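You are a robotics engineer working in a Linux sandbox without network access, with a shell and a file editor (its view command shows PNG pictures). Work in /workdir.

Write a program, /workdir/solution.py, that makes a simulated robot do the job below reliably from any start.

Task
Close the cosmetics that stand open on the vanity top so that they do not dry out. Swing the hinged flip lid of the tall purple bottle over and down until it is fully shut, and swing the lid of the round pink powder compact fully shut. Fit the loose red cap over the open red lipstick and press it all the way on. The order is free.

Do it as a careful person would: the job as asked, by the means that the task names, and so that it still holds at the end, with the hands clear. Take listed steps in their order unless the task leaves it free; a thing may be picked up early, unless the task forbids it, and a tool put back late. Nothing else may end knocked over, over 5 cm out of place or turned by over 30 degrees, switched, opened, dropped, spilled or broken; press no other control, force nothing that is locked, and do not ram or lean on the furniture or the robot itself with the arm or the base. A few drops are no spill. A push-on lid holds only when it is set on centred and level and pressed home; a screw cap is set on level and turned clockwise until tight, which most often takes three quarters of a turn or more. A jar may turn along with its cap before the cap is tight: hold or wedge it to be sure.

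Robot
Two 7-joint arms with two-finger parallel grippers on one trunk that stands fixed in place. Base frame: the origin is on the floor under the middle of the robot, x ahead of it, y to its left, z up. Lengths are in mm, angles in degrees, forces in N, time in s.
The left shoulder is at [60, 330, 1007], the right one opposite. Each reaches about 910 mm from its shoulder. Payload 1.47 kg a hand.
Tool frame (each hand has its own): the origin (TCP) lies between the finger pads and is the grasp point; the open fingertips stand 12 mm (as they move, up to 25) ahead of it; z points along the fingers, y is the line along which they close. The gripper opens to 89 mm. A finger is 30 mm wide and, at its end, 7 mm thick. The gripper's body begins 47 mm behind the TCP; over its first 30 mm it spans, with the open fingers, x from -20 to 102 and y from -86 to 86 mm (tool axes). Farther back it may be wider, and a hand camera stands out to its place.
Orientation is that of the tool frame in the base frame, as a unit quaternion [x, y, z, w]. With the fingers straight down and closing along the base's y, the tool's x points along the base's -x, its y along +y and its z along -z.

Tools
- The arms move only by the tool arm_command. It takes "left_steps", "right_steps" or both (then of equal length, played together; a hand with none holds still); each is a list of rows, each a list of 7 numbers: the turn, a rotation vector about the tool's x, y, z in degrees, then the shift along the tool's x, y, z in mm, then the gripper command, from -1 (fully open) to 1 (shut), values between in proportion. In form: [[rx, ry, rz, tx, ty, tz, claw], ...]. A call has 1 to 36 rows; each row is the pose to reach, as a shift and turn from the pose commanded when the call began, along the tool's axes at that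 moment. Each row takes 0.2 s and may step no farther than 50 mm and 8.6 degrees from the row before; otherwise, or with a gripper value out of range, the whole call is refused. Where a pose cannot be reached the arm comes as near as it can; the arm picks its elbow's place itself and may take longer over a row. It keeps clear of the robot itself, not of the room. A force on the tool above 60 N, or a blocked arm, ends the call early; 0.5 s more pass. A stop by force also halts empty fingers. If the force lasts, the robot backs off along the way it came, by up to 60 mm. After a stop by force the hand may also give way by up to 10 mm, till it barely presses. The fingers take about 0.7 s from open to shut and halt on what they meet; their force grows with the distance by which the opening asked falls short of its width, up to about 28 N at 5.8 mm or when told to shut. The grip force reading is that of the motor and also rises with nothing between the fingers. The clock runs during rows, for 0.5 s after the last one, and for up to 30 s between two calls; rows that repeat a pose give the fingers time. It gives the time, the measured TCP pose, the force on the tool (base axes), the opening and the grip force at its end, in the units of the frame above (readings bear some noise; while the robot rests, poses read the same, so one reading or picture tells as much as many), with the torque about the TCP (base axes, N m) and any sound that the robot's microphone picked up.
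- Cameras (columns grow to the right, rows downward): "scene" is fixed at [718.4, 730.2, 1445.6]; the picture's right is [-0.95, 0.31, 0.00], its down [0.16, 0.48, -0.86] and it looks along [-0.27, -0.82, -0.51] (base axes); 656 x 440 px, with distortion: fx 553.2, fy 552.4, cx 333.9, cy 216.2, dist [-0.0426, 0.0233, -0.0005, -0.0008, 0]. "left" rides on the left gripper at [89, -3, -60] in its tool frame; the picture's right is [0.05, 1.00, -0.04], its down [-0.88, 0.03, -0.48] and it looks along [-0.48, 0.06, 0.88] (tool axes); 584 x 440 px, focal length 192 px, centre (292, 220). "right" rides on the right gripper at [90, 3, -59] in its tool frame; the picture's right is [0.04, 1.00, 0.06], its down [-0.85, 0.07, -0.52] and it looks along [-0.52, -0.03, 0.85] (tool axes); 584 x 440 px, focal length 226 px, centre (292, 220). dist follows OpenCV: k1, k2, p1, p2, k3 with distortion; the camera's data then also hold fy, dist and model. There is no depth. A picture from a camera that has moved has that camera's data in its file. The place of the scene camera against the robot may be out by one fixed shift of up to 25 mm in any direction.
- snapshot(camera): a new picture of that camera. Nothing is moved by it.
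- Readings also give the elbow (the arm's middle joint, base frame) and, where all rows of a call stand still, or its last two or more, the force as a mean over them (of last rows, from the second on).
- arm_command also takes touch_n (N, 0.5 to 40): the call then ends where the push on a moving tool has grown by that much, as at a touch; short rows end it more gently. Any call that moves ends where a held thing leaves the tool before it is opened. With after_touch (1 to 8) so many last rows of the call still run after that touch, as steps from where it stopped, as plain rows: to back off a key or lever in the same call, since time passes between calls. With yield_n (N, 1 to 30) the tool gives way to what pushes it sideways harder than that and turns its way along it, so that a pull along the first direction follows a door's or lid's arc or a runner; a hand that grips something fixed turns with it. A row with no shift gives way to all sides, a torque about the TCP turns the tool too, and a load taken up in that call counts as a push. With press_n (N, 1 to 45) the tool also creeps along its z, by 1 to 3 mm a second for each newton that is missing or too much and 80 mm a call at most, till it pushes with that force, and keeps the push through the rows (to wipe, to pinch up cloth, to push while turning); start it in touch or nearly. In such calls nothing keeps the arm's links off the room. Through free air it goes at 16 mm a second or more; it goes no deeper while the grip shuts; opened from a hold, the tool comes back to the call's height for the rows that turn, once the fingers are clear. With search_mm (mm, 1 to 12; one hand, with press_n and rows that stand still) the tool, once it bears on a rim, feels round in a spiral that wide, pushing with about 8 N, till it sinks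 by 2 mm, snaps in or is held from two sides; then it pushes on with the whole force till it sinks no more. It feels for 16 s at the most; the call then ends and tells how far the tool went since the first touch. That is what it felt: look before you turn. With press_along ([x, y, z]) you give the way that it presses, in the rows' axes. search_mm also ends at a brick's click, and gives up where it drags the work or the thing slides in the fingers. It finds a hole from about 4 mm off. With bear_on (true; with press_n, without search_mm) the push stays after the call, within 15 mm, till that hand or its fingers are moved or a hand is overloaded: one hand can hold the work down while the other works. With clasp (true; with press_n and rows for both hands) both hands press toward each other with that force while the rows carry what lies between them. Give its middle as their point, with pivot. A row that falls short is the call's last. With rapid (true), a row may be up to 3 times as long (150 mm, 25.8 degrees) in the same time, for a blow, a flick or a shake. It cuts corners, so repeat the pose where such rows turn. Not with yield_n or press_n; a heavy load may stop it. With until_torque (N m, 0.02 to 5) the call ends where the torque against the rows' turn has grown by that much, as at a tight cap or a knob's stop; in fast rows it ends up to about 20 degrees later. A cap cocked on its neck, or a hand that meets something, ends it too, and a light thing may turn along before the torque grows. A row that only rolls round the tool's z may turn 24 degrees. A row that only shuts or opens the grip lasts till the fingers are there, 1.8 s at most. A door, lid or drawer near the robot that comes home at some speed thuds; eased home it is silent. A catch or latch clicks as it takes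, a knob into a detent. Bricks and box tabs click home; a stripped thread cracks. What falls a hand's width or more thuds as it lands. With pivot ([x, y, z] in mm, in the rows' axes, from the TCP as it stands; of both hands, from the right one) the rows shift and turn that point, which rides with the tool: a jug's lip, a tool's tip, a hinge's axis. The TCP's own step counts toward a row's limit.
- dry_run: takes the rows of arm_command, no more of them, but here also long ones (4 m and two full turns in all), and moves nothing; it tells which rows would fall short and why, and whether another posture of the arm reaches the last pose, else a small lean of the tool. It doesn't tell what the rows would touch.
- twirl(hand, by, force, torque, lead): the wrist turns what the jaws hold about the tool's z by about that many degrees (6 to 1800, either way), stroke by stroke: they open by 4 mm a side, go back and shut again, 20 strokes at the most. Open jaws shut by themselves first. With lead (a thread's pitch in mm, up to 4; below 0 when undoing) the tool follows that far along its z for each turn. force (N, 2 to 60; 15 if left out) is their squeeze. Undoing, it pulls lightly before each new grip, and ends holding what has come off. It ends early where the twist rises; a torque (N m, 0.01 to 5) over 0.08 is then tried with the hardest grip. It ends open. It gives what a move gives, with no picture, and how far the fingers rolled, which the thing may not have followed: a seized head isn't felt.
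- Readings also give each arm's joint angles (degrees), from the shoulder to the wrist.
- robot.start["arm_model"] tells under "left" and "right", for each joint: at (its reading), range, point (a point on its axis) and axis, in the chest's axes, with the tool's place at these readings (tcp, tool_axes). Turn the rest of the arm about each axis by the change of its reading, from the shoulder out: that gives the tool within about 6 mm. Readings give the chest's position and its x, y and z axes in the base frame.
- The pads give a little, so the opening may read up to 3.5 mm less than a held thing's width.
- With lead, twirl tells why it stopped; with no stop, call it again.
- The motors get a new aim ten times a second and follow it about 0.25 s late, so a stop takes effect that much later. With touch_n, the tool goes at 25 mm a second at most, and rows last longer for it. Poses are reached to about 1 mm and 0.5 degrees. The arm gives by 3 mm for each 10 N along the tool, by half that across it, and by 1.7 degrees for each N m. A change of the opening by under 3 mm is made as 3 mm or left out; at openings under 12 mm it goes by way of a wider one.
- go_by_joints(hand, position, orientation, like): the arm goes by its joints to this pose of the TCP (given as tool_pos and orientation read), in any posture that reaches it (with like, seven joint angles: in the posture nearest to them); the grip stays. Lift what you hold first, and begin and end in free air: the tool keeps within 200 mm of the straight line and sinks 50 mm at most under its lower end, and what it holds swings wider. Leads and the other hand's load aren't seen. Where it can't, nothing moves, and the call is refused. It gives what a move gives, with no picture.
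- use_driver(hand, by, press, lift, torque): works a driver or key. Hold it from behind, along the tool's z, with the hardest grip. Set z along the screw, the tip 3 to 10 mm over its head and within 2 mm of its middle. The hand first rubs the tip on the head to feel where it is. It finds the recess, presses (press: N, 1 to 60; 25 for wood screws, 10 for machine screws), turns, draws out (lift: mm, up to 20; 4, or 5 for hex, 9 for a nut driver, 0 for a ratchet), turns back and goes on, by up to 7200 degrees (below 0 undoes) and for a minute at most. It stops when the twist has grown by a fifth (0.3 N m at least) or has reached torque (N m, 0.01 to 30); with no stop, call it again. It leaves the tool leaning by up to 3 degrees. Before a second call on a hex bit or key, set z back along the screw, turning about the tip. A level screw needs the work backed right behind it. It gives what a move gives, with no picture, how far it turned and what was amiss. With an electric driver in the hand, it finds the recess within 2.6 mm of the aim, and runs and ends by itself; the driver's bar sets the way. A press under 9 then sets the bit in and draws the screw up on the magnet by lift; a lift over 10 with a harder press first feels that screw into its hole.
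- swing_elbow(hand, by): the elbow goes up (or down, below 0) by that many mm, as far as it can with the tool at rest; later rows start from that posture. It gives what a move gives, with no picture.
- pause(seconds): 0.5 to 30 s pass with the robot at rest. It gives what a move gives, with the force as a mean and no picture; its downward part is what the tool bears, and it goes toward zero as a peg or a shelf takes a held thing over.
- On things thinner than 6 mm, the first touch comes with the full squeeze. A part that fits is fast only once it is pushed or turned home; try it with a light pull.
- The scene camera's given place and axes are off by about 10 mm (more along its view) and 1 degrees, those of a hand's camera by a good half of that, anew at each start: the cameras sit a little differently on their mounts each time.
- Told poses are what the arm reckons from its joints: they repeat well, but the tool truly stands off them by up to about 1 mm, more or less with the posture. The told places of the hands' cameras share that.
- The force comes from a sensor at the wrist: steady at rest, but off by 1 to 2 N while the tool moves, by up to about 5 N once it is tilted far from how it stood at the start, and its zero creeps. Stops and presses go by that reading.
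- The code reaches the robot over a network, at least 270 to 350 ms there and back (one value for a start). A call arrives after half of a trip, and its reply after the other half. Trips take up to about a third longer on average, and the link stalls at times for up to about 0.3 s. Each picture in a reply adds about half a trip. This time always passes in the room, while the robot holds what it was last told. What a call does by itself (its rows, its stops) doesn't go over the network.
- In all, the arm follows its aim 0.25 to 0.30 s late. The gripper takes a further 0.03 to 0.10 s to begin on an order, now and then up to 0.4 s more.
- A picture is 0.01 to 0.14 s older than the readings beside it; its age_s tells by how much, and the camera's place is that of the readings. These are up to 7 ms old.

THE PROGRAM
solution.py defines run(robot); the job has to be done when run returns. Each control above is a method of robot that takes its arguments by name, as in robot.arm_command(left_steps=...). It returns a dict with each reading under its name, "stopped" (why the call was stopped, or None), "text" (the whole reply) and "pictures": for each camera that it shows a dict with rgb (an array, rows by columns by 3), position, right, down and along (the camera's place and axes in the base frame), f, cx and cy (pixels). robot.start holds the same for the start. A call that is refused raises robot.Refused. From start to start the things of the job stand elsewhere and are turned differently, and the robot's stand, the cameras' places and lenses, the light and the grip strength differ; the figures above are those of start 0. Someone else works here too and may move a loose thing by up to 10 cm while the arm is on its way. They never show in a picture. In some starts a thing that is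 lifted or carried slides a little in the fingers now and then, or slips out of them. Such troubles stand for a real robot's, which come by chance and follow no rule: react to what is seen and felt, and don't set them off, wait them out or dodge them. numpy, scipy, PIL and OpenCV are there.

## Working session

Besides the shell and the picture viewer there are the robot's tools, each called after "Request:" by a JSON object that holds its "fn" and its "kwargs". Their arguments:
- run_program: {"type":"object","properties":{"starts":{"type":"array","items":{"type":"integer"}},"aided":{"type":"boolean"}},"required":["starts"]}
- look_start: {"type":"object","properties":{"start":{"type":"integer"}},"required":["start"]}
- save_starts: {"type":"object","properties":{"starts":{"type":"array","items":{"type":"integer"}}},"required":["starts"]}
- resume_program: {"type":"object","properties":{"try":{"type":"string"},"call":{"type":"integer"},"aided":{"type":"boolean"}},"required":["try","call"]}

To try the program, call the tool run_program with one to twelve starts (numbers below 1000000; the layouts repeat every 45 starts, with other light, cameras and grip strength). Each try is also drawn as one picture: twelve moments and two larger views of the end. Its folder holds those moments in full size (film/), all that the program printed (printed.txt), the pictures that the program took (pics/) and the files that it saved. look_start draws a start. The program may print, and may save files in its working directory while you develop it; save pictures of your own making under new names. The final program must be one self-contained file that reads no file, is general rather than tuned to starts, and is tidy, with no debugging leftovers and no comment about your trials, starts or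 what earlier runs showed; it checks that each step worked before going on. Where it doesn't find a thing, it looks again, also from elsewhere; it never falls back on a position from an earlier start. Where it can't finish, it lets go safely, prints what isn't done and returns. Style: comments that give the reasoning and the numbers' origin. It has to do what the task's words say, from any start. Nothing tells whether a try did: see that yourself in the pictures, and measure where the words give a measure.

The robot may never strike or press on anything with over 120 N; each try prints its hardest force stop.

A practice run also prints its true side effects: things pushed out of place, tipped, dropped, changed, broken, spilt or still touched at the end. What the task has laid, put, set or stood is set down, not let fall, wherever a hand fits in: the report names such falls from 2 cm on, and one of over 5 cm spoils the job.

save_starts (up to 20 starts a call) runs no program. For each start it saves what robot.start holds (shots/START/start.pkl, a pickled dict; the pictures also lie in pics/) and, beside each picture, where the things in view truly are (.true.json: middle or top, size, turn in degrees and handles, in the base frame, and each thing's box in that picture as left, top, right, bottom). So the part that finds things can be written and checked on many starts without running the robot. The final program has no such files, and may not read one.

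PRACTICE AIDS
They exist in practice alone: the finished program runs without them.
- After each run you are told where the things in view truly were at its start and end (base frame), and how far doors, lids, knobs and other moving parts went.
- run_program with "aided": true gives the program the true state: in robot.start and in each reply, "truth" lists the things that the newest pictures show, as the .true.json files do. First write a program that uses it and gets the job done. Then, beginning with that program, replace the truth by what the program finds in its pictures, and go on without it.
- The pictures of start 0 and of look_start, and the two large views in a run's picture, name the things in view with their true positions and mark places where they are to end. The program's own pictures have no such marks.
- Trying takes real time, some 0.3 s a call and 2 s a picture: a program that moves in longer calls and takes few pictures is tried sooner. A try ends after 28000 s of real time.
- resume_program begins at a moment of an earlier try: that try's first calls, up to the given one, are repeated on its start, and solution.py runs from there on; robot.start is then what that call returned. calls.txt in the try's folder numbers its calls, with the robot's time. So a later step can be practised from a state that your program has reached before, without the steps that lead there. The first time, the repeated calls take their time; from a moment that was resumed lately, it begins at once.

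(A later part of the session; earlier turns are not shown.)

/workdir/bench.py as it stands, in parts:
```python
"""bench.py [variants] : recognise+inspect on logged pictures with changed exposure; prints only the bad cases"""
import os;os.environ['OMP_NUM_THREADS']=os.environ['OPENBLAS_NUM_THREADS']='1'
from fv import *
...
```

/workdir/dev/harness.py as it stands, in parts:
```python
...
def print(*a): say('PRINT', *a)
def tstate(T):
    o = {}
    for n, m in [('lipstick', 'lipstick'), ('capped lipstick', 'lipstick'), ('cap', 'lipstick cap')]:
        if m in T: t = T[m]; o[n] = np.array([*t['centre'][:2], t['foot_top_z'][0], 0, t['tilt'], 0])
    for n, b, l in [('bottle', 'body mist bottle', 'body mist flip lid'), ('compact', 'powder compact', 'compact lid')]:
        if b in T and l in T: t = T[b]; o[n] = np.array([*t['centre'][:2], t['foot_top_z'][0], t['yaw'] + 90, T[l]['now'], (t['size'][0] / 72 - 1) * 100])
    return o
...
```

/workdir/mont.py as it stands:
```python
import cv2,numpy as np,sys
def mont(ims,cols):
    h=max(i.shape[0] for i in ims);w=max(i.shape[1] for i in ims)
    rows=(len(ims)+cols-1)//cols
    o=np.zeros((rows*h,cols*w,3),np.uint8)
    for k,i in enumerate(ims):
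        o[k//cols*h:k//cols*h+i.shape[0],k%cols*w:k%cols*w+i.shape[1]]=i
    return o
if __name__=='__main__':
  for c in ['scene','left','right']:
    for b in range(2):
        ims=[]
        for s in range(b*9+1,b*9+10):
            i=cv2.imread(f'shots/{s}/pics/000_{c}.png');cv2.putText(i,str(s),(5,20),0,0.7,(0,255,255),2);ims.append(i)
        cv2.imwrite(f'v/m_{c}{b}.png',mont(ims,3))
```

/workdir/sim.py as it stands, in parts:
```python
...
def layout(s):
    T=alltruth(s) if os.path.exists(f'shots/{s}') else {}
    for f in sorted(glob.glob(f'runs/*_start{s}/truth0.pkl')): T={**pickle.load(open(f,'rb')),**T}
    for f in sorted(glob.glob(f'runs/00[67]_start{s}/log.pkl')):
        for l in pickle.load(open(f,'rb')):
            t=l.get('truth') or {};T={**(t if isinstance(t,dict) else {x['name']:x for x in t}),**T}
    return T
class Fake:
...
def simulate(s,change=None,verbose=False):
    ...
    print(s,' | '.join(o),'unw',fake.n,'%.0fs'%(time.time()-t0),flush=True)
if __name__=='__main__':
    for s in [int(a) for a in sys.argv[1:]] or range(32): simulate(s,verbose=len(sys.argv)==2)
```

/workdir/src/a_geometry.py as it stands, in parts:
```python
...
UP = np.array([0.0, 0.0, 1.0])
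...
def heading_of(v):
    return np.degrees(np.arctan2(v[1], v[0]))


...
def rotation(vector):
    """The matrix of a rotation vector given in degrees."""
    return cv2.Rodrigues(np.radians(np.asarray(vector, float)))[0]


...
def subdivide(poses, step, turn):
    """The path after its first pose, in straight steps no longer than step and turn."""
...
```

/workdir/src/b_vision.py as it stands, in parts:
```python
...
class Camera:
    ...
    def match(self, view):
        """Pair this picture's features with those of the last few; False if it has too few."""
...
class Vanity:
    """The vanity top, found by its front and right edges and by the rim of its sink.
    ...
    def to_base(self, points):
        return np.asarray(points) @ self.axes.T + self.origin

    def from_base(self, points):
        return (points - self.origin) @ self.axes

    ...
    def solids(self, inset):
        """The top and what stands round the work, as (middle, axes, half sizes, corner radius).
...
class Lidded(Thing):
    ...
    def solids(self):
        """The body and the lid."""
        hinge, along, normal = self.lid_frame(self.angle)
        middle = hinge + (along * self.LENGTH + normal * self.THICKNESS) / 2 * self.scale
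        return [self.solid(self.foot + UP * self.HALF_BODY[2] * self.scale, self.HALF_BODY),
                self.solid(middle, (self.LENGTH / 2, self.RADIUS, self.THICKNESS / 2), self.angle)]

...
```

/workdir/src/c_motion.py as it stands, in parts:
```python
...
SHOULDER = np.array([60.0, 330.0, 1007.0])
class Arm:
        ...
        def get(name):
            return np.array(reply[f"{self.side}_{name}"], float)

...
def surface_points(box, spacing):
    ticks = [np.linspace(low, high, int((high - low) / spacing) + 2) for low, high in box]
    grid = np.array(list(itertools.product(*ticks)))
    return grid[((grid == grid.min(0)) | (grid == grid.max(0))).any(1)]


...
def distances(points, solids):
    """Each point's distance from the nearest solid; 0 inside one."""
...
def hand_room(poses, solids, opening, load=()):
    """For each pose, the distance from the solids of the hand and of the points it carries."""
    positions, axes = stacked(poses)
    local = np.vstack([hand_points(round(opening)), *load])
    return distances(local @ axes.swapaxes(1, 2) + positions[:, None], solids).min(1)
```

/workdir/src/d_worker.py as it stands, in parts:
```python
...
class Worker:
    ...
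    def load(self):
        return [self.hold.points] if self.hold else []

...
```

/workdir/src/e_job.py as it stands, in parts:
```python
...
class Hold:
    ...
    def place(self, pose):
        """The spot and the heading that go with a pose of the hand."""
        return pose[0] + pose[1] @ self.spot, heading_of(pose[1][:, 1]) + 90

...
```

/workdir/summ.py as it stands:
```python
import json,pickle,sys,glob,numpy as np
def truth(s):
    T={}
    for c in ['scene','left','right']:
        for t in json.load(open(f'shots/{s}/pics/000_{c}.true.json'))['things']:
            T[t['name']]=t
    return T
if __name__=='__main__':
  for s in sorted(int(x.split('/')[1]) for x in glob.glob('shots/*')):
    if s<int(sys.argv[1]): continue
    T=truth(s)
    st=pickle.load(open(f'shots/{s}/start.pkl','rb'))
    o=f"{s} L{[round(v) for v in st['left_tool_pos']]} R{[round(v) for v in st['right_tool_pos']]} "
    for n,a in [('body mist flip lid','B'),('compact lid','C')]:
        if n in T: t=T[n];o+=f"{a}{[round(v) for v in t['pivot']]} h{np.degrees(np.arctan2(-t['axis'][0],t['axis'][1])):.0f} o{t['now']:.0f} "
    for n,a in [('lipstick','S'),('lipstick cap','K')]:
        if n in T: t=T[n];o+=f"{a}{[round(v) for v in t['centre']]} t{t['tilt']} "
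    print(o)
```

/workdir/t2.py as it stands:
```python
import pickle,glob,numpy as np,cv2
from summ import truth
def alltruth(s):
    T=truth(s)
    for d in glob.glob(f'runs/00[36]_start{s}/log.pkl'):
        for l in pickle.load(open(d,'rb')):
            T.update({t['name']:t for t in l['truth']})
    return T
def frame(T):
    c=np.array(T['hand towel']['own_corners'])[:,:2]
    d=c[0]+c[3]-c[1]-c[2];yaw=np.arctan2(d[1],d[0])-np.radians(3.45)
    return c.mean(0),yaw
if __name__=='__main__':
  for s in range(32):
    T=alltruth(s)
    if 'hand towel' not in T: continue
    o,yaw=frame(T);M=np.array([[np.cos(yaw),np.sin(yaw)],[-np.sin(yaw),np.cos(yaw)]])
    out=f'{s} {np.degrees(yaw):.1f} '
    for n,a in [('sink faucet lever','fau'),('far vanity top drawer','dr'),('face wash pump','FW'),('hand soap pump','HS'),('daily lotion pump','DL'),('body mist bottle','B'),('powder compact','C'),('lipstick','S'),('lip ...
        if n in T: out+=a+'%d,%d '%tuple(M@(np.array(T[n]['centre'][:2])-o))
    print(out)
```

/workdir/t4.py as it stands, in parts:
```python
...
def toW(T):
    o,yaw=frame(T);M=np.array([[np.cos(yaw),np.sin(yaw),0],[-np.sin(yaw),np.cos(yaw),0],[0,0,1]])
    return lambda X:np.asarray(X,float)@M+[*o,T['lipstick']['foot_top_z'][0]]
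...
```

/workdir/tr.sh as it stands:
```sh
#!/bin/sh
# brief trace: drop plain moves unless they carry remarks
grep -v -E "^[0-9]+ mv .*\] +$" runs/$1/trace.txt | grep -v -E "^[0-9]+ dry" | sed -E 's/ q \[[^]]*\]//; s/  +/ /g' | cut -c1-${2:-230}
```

```bash
cd /workdir; ./tr.sh 018_start19 260 | grep -E "chose|press|stopped" | grep -v TOUCH | head -24; echo; ./tr.sh 018_start18 230 | grep -A30 "PRINT seat" | grep -v TOUCH; grep -h "^cpu" runs/018*/trace.txt | cut -c1-7 | tr '\n' ' '; grep -h " found" runs/018*/trace.txt | cut -c1-210 | awk 'NR%4==0'
```

```text
 chose swing_by_pinch 0 3.1 58 h21 t22 [ 19 1 -2 127 -23 36 84] cpu 0.1
 chose push_shut 0 1.4 h31 t15 [ 13 12 2 107 -15 51 56] cpu 0.1
64 mv 97.2 [655.0, 178.7, 865.2] h29 t15 F [0.0, 1.0, 6.5] w 0.0 press [-0.09, 0.1, -0.01] |der compact [628, 191, 822, 0, 48.0]
67 mv 101.1 [655.3, 178.6, 864.2] h28 t14 F [-0.7, 1.2, 27.3] w 0.0 press [-0.12, 0.21, 0.0] |compact lid 2
70 mv 106.8 [655.9, 177.4, 862.1] h31 t14 F [0.2, 0.2, 1.6] w 0.0 press [-0.08, 0.12, 0.01] ['heard: click', 'stopped in row 5: the force on the tool passed its limit at 76 N (the readings are from after the stop)'] |compact lid 0 |der compact [627, 191, 822, 
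71 mv 107.9 [654.3, 179.8, 862.1] h29 t14 F [1.3, 0.0, 2.2] w 0.0 press [-0.05, 0.06, 0.01] |der compact [626, 193, 822, 0, 48.0]
 chose push_shut 0 1.6 h8 t45 [ 34 24 -15 88 -30 32 52] cpu 0.1
97 mv 152.4 [783.2, 26.8, 1032.8] h7 t45 F [-0.4, 0.8, 21.7] w 0.0 press [-0.05, -0.05, -0.02] |st flip lid 5
101 mv 161.8 [783.5, 26.4, 1030.0] h7 t45 F [4.0, -1.7, 19.5] w 0.0 press [-0.11, -0.18, -0.11] ['heard: click'] |st flip lid 0
102 mv 163.4 [783.0, 26.9, 1030.4] h7 t45 F [1.1, -0.1, 2.2] w 0.0 press [-0.09, 0.02, -0.07] |mist bottle [782, 42, 906, 0, 27.0]
 chose take_cap 0 3.7 h-38 t10 [ 2 35 36 88 -23 54 5] cpu 0.2
 chose fit_cap 0 1.2 h-70 t10 [-16 37 45 83 -20 63 -41] cpu 0.0
145 mv 223.4 [677.1, 71.3, 901.9] h-69 t10 F [0.2, 0.4, -0.2] w 20.5 press [-0.06, 0.03, -0.02] |lipstick [678, 69, 850, 1, -121.0] |ipstick cap [678, 69, 881, 0, 96.0]
150 mv 232.1 [677.4, 71.4, 888.6] h-70 t10 F [-2.4, 1.2, 12.3] w 20.5 press [0.03, 0.16, 0.0] ['heard: snap'] |ipstick cap [678, 69, 867, 0, 95.0]
151 mv 233.4 [676.5, 71.6, 888.8] h-72 t9 F [0.5, 0.4, 0.4] w 20.5 press [-0.05, -0.01, -0.01] |lipstick [677, 69, 850, 0, -122.0] |ipstick cap [677, 69, 868, 0, 95.0]

PRINT seat [ 0.2 -0.3 30.4] False
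165 mv 226.4 [716.0, -101.3, 882.0] h-1 t45 F [-0.1, -0.3, 4.6] w 20.8 press [0.05, -0.11, 0.01] |ipstick cap [725, -102, 864, 0, 153.0]
166 mv 227.7 [717.0, -101.6, 881.7] h-1 t44 F [-3.5, 2.0, 15.3] w 20.8 press [0.14, -0.13, 0.0] |lipstick [725, -102, 846, 0, 46.0] |ipstick cap [725, -102, 864, 1, 154.0]
167 mv 229.0 [715.4, -100.7, 867.5] h0 t43 F [-0.7, 0.8, 8.3] w 18.5 press [-0.03, -0.07, 0.0] |lipstick [725, -101, 846, 0, 56.0] |ipstick cap [725, -101, 865, 0, 179.0]
168 mv 230.4 [715.5, -101.3, 868.2] h0 t44 F [-0.5, 0.6, 2.0] w 17.9 press [0.07, -0.05, 0.01] |lipstick [726, -102, 846, 1, 55.0] |ipstick cap [725, -102, 866, 1, 179.0]
PRINT home [-0.5 -0.5 16.4] False [-0.7 0.9 7.8]
169 mv 231.6 [715.8, -100.8, 866.8] h-1 t44 F [0.0, 0.0, -0.2] w 35.6 |lipstick [726, -102, 846, 0, 55.0] |ipstick cap [726, -102, 864, 0, 179.0]
PRINT Setback: the fingers slid before the cap snapped on.
 found [22, 23, 24] {'bottle': [0, -1, 1, 2, -1, -1], 'compact': [1, -1, -1, -172, 2, 0], 'capped lipstick': [0, 0, 0, 0, 0, 0]} cpu 5
 fit inspect capped lipstick [25, 26] q0.98 [ 725.9 -101.9 812.4 2. 1.4 0.1] d [-0.1 0.3 -0.5] err [-0.1 0.1 -0.6 2. 1.4 0.1]
 plans press_cap [1.3 1.4 1.5] 30 joints [0.03, -0.01, -0.01, -0.02, -0.03]
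 chose press_cap 0 1.3 h0 t40 [ 45 48 -12 66 -24 37 54] cpu 0.0
202 mv 282.2 [722.0, -102.4, 914.3] h0 t40 F [-0.8, 0.0, 5.0] w 0.0 press [0.04, -0.06, 0.02] |lipstick [727, -102, 846, 1, 55.0] |ipstick cap [727, -102, 864, 1, 179.0]
203 mv 283.5 [722.0, -101.5, 914.0] h-3 t38 F [0.0, -0.1, 13.8] w 0.0 press [0.03, -0.12, 0.01] |lipstick [726, -102, 846, 0, 55.0] |ipstick cap [726, -102, 864, 0, 179.0]
204 mv 284.9 [721.3, -101.8, 913.6] h-1 t39 F [0.1, -0.2, 22.4] w 0.0 press [0.01, -0.07, 0.0] |ipstick cap [726, -102, 864, 0, 180.0]
206 mv 289.5 [721.5, -102.0, 912.9] h0 t39 F [1.3, -0.6, 20.1] w 0.0 press [0.0, -0.16, 0.0] ['heard: snap'] |ipstick cap [726, -102, 863, 0, 180.0]
 found [28, 29, 30] {'bottle': [-1, -1, 1, 2, -1, -1], 'compact': [0, -1, -2, -175, 3, -1], 'capped lipstick': [0, 0, 0, 0, 0, 0]} cpu 5
PRINT The compact is closed.
PRINT The bottle is closed.
PRINT The lipstick is closed.
cpu 26.106959717000002
cpu 17. cpu 18. cpu 26. cpu 17. cpu 17. cpu 18. cpu 15. cpu 17. cpu 21. cpu 17. cpu 17. cpu 17.  found [22, 23, 24] {'bottle': [1, 0, 1, 2, 0, -1], 'compact': [0, 1, 0, 2, -5, 0], 'capped lipstick': [-1, 0, 0, 0, 0, 0]} cpu 5
 found [3, 4, 5] {'bottle': [1, 1, -1, 0, 0, -1], 'compact': [1, 1, -1, 1, 1, -3], 'cap': [1, 2, -1, 0, 0, 0], 'lipstick': [1, 1, 1, 0, 0, 0]} cpu 4
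 found [3, 4, 5] {'bottle': [-1, -1, 0, -1, 0, 0], 'compact': [-1, 0, 0, 0, 1, -2], 'cap': [-1, -1, 0, 0, 0, 0], 'lipstick': [-1, -1, 0, 0, 0, 0]} cpu 4
 found [3, 4, 5] {'bottle': [0, -1, 1, 0, 0, -1], 'compact': [0, -1, 1, 0, 1, -1], 'cap': [0, 0, 2, 0, 0, 0], 'lipstick': [1, -1, 2, 0, 0, 0]} cpu 3
 found [3, 4, 5] {'bottle': [-1, -1, 0, 0, 0, 0], 'compact': [-1, -1, 0, 1, 1, -2], 'cap': [0, -1, 1, 0, 0, 0], 'lipstick': [0, -1, 1, 0, 0, 0]} cpu 4
 found [3, 4, 5] {'bottle': [1, -1, 4, 0, 1, 0], 'compact': [-1, -2, 2, 0, 2, -1], 'cap': [0, -2, 4, 0, 0, 0], 'lipstick': [0, -2, 5, 0, 0, 0]} cpu 4
```

```bash
cd /workdir && grep -E " press " runs/018_start19/trace.txt | sed -E 's/ q \[[^]]*\]//; s/  +/ /g; s/ w 0.0 press//' | cut -c1-130 | head -16; cat > t33.py <<'EOF'
import glob,re,sys
for f in sorted(glob.glob('runs/%s*/trace.txt'%sys.argv[1])):
    o=[];cur=[];last=0
    for l in open(f):
        m=re.match(r'(\d+) mv .* F \[([^\]]*)\].* press ',l)
        if m:
            if int(m[1])!=last+1 and cur:o.append(cur);cur=[]
            last=int(m[1]);cur.append('%.0f'%eval(m[2])[2]+('*' if 'heard' in l else '')+('!' if 'stopped' in l else ''))
    print(f.split('/')[1][4:],' | '.join(' '.join(c[:-1]) for c in o+[cur]))
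EOF
python3 t33.py '01[78]'
```

```text
64 mv 97.2 [655.0, 178.7, 865.2] h29 t15 F [0.0, 1.0, 6.5] [-0.09, 0.1, -0.01] |der compact [628, 191, 822, 0, 48.0]
65 mv 98.5 [655.4, 178.4, 864.7] h32 t14 F [-1.8, 1.8, 14.6] [-0.06, 0.2, -0.03] 
66 mv 99.8 [655.2, 178.6, 864.5] h29 t15 F [-1.7, 1.5, 19.8] [-0.11, 0.23, 0.0] 
67 mv 101.1 [655.3, 178.6, 864.2] h28 t14 F [-0.7, 1.2, 27.3] [-0.12, 0.21, 0.0] |compact lid 2
68 mv 102.5 [655.3, 178.6, 863.8] h28 t15 F [2.7, 1.7, 34.4] [-0.18, 0.19, -0.02] 
69 mv 104.9 [655.5, 178.5, 863.6] h29 t14 F [2.9, 1.0, 36.7] [-0.19, 0.24, 0.0] 
70 mv 106.8 [655.9, 177.4, 862.1] h31 t14 F [0.2, 0.2, 1.6] [-0.08, 0.12, 0.01] ['heard: click', 'stopped in row 5: the force on t
71 mv 107.9 [654.3, 179.8, 862.1] h29 t14 F [1.3, 0.0, 2.2] [-0.05, 0.06, 0.01] |der compact [626, 193, 822, 0, 48.0]
95 mv 149.8 [783.0, 26.9, 1033.6] h7 t45 F [0.4, 0.9, 4.9] [-0.04, 0.03, -0.02] 
96 mv 151.1 [783.2, 27.0, 1033.1] h7 t45 F [-0.1, 1.4, 15.2] [-0.07, -0.04, -0.07] 
97 mv 152.4 [783.2, 26.8, 1032.8] h7 t45 F [-0.4, 0.8, 21.7] [-0.05, -0.05, -0.02] |st flip lid 5
98 mv 154.9 [783.3, 26.6, 1032.7] h7 t45 F [-0.8, 1.0, 22.8] [-0.07, -0.04, 0.01] 
99 mv 157.2 [783.0, 26.9, 1032.7] h7 t45 F [0.0, -0.4, 22.1] [-0.09, -0.07, 0.02] 
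100 mv 159.5 [783.2, 26.9, 1032.8] h7 t45 F [2.2, -0.7, 21.8] [-0.12, -0.15, -0.03] 
101 mv 161.8 [783.5, 26.4, 1030.0] h7 t45 F [4.0, -1.7, 19.5] [-0.11, -0.18, -0.11] ['heard: click'] |st flip lid 0
102 mv 163.4 [783.0, 26.9, 1030.4] h7 t45 F [1.1, -0.1, 2.2] [-0.09, 0.02, -0.07] |mist bottle [782, 42, 906, 0, 27.0]
start1 6 11* | 5 14 20 22 18* | -0 | 6 16 19 30 28 14*
start10 8 11* | 6 15 20* | 6 14 21*
start14 7 | 6 | 8 14*
start15 6 | 5 17* | 0 | 5
start20 7 15 22 27 33* | 6 16 23 29 29* | 6 1 | 7 14 22*
start26 8 14 21 30 37 34* | 8 19 25 32 32 30* | 3 | 9 19 24 32*
start4 7 10* | 5 15 21 21* | 6*
start8 8 14 20 27* | 6 15 22 30 32* | 0 | 8 11 19*
start16 8 15 18* | 6 13 22 28* | 7 14*
start17 6 | 4 | 6 14 19 27*
start18 6 13 18* | 5 12* | 5 -0 | 5 15 8 | 5 14 22 22 20*
start19 6 15 20 27 34 37 2*! | 5 15 22 23 22 22 20* | -0 | 6 12*
start21 7 16 18 25* | 5 15 20 28 30 28 26* | 6 14 22 27 28 29*
start22 7 | 6 | 6 13 20*
start23 7 11* | 6 15 20* | 6 13 21*
start24 5 15* | 5 13* | 6 12 19*
start25 7 12* | 6 13* | 7 13 21 29*
start27 6 14 20 29 27* | 5 16 21 23 22 21* | 7 14 21 28 30 26*
start29 6 14* | 5 13 20* | -0 | 6 14 20*
start30 7 14 19 26* | 6 15 22 30 29* | 5*
```

```bash
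cd /workdir && cat runs/01[3-8]*/trace.txt | grep -o "|[a-z ]* [-0-9[]" | sed 's/ [-0-9[]$//' | sort | uniq -c; python3 - <<'EOF'
import glob,pickle,numpy as np
from t2 import frame
from t4 import toW
from lib import *
P={}
for f in sorted(glob.glob('runs/01[3-8]*/truth0.pkl')):
    T=pickle.load(open(f,'rb'));van=Vanity(*toW(T)([-287,45,0]),np.degrees(frame(T)[1]))
    for n,t in T.items(): P.setdefault(n,{})[f.split('start')[1]]=np.r_[van.from_base(np.array(t['centre'])),t.get('size',[0,0,0])]
for n,p in P.items(): p=np.array(list(p.values()));print(n,len(p),p.min(0)[:3].round(),p.max(0).round())
EOF
```

```text
    153 |compact lid
    183 |der compact
    554 |ipstick cap
    199 |lipstick
     60 |mist bottle
    125 |st flip lid
body mist flip lid 29 [190. 117. 186.] [336. 228. 191.   0.   0.   0.]
compact lid 29 [ 18. 192.  41.] [153. 315.  50.   0.   0.   0.]
lipstick 29 [27. 16. 33.] [250. 221.  33.  21.  21.  66.]
lipstick cap 29 [37. 33. 22.] [117. 144.  22.  21.  20.  44.]
hand towel 29 [283. -46. 143.] [284. -45. 143.   0.   0.   0.]
face wash pump 29 [310. 153. 158.] [416. 247. 159.   0.   0.   0.]
body mist bottle 29 [198.  96.  89.] [326. 203.  89.  72.  45. 178.]
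powder compact 29 [ 56. 154.   5.] [137. 285.   6.  78.  78.  11.]
daily lotion pump 29 [390.  74. 202.] [483. 185. 203.   0.   0.   0.]
hand soap pump 28 [421. 210. 215.] [490. 320. 216.   0.   0.   0.]
face wash pump bottle 29 [318. 148.  64.] [422. 239.  64.  56.  42. 128.]
sink faucet lever 29 [368. 486. 120.] [371. 488. 121.   0.   0.   0.]
daily lotion pump bottle 29 [394.  75.  86.] [492. 177.  86.  72.  54. 172.]
hand soap pump bottle 29 [428. 205.  92.] [498. 324.  93.  72.  65. 185.]
far vanity top drawer 29 [ 218.  117. -132.] [ 220.  118. -131.    0.    0.    0.]
sink stopper 29 [ 227.  487. -105.] [ 230.  488. -105.    0.    0.    0.]
sink drain rod 29 [446. 486.  71.] [449. 488.  72.   0.   0.   0.]
far vanity middle drawer 29 [ 207.  117. -359.] [ 209.  118. -358.    0.    0.    0.]
vanity right door 5 [  26.  343. -381.] [  28.  343. -380.    0.    0.    0.]
mouth rinse cap 9 [466. 599. 211.] [491. 656. 211.  43.  41.  40.]
mouth rinse bottle 3 [478. 619. 107.] [484. 643. 108.  90.  53. 215.]
tied freesia bunch 1 [454. 849. 252.] [454. 849. 252. 190. 214. 482.]
night light 1 [523. 771. 270.] [523. 771. 270.  56. 100.  68.]
toothbrush 1 [430. 777.  88.] [430. 777.  88.  11.  16. 185.]
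```

```bash
cd /workdir && cat > mix.py <<'EOF'
"""mix.py FIRST COUNT [move]: planner on mixed layouts; true clearance to pumps"""
import os;os.environ['OMP_NUM_THREADS']=os.environ['OPENBLAS_NUM_THREADS']='1'
from sim import *
import sim,multiprocessing as mp
def vanof(T): return Vanity(*toW(T)([-287,45,0]),np.degrees(frame(T)[1]))
LAY={s:layout(s) for s in range(32)};LAY={s:T for s,T in LAY.items() if all(n in T for n in('hand towel','hand soap pump','face wash pump bottle','daily lotion pump bottle','hand soap pump bottle','daily lotion pump','lipstick cap','powder compact','body mist bottle'))}
PUMPS={'face wash pump':172,'daily lotion pump':217,'hand soap pump':230}
def item(s,name,van,rng,jit):
    T=LAY[s];v=vanof(T);d=np.r_[rng.normal(0,jit,2),0];mv=lambda p:van.to_base(v.from_base(np.array(p,float))+d);dy=van.yaw-v.yaw
    if name in PUMPS:
        b=T[name+' bottle'];c=mv(b['centre']);h=mv(T[name]['centre']);hs=np.array(b['size'])/2;z=van.origin[2]
        return None,[(c,rotation(UP*(b['yaw']+dy)),hs-[0,0,8],min(hs[:2])),(np.r_[c[:2],z+PUMPS[name]/2],np.eye(3),np.array([13,13,PUMPS[name]/2]),13),(np.r_[h[:2],z+PUMPS[name]-6],rotation(UP*heading_of(h-c)),np.array([24,7,6]),5)]
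    t={c.name:c for c in(Bottle,Compact,Lipstick,Cap)}[name]([0,0,0]);t.state=S.tstate(T)[name].copy();t.state[:3]=mv(t.state[:3]);t.state[3]+=dy+rng.normal(0,jit);return t,t.solids()
def pts(solids): return np.vstack([(lambda P:P[distances(P,[s])<.5])(surface_points(np.c_[-s[2],s[2]],5)@s[1].T+s[0]) for s in solids])
def flat(solids): return cv2.convexHull(pts(solids)[:,:2].astype('f4'))[:,0]
def gap(a,b): return min(min(-cv2.pointPolygonTest(x,tuple(map(float,p)),True) for p in y) for x,y in((a,b),(b,a)))
NAMES=['bottle','compact','lipstick','cap',*PUMPS]
def one(seed,verbose=False):
    rng=np.random.default_rng(seed);s=rng.choice(list(LAY));van=vanof(LAY[s]);got={};hulls=[]
    for n in NAMES:
        for _ in range(200):
            t,so=item(rng.choice(list(LAY)),n,van,rng,5);h=flat(so)
            if all(gap(h,o)>10 for o in hulls) and van.from_base(so[0][0])[:2].min()>14: got[n]=t,so;hulls.append(h);break
    if any(n not in got for n in NAMES[:4]): return seed,'skip',99
    true=[x for n in PUMPS if n in got for x in got[n][1]];low=[99,''];orig=sim.CMD
    def cmd(f,left_steps=None,**k):
        if left_steps:
            p,_,R=f.c.place(f.q[None]);p,R=p[0,-1],R[0];path=subdivide([(p,R)]+[(p+R@r[3:6],R@rotation(r[:3])) for r in left_steps],8,4);r=hand_room(path,true,f.w).min()
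            if r<low[0]: low[:]=r,'<'.join(x.name for x in traceback.extract_stack()[-7:-4][::-1])
        return orig(f,left_steps,**k)
    Fake.arm_command=cmd;out=[];sim.print=print if verbose else lambda *a,**k:out.append(' '.join(map(str,a)))
    simulate(s,lambda th,v:th.update({n:got[n][0] for n in NAMES[:4]}),verbose)
    if verbose: print({n:van.from_base(got[n][1][0][0]).round().tolist() for n in got},{n:np.linalg.norm((got[n][1][0][0]-SHOULDER)[:2]).round() for n in NAMES[:4]},low)
    bad=[x[10:42] for x in ' '.join(out).split(' | ') if x.startswith('!')]
    return seed,(f"{dict(collections.Counter(bad))} " if bad else '')+(f"room {low[0]:.0f} {low[1]}" if low[0]<4 else ''),low[0]
sim.CMD=Fake.arm_command
if __name__=='__main__':
    a=int(sys.argv[1])
    if len(sys.argv)==2: one(a,True);sys.exit()
    R=mp.Pool(2).map(one,range(a,a+int(sys.argv[2])),1)
    for r in R:
        if r[1]: print(*r[:2])
    print(np.percentile([r[2] for r in R],[1,5,20,50]))
EOF
time python3 mix.py 0 200
```

```text
Still running in the background as job /tmp/bash_jobs.1000/ec111d62bc6a (pid 5251).
```

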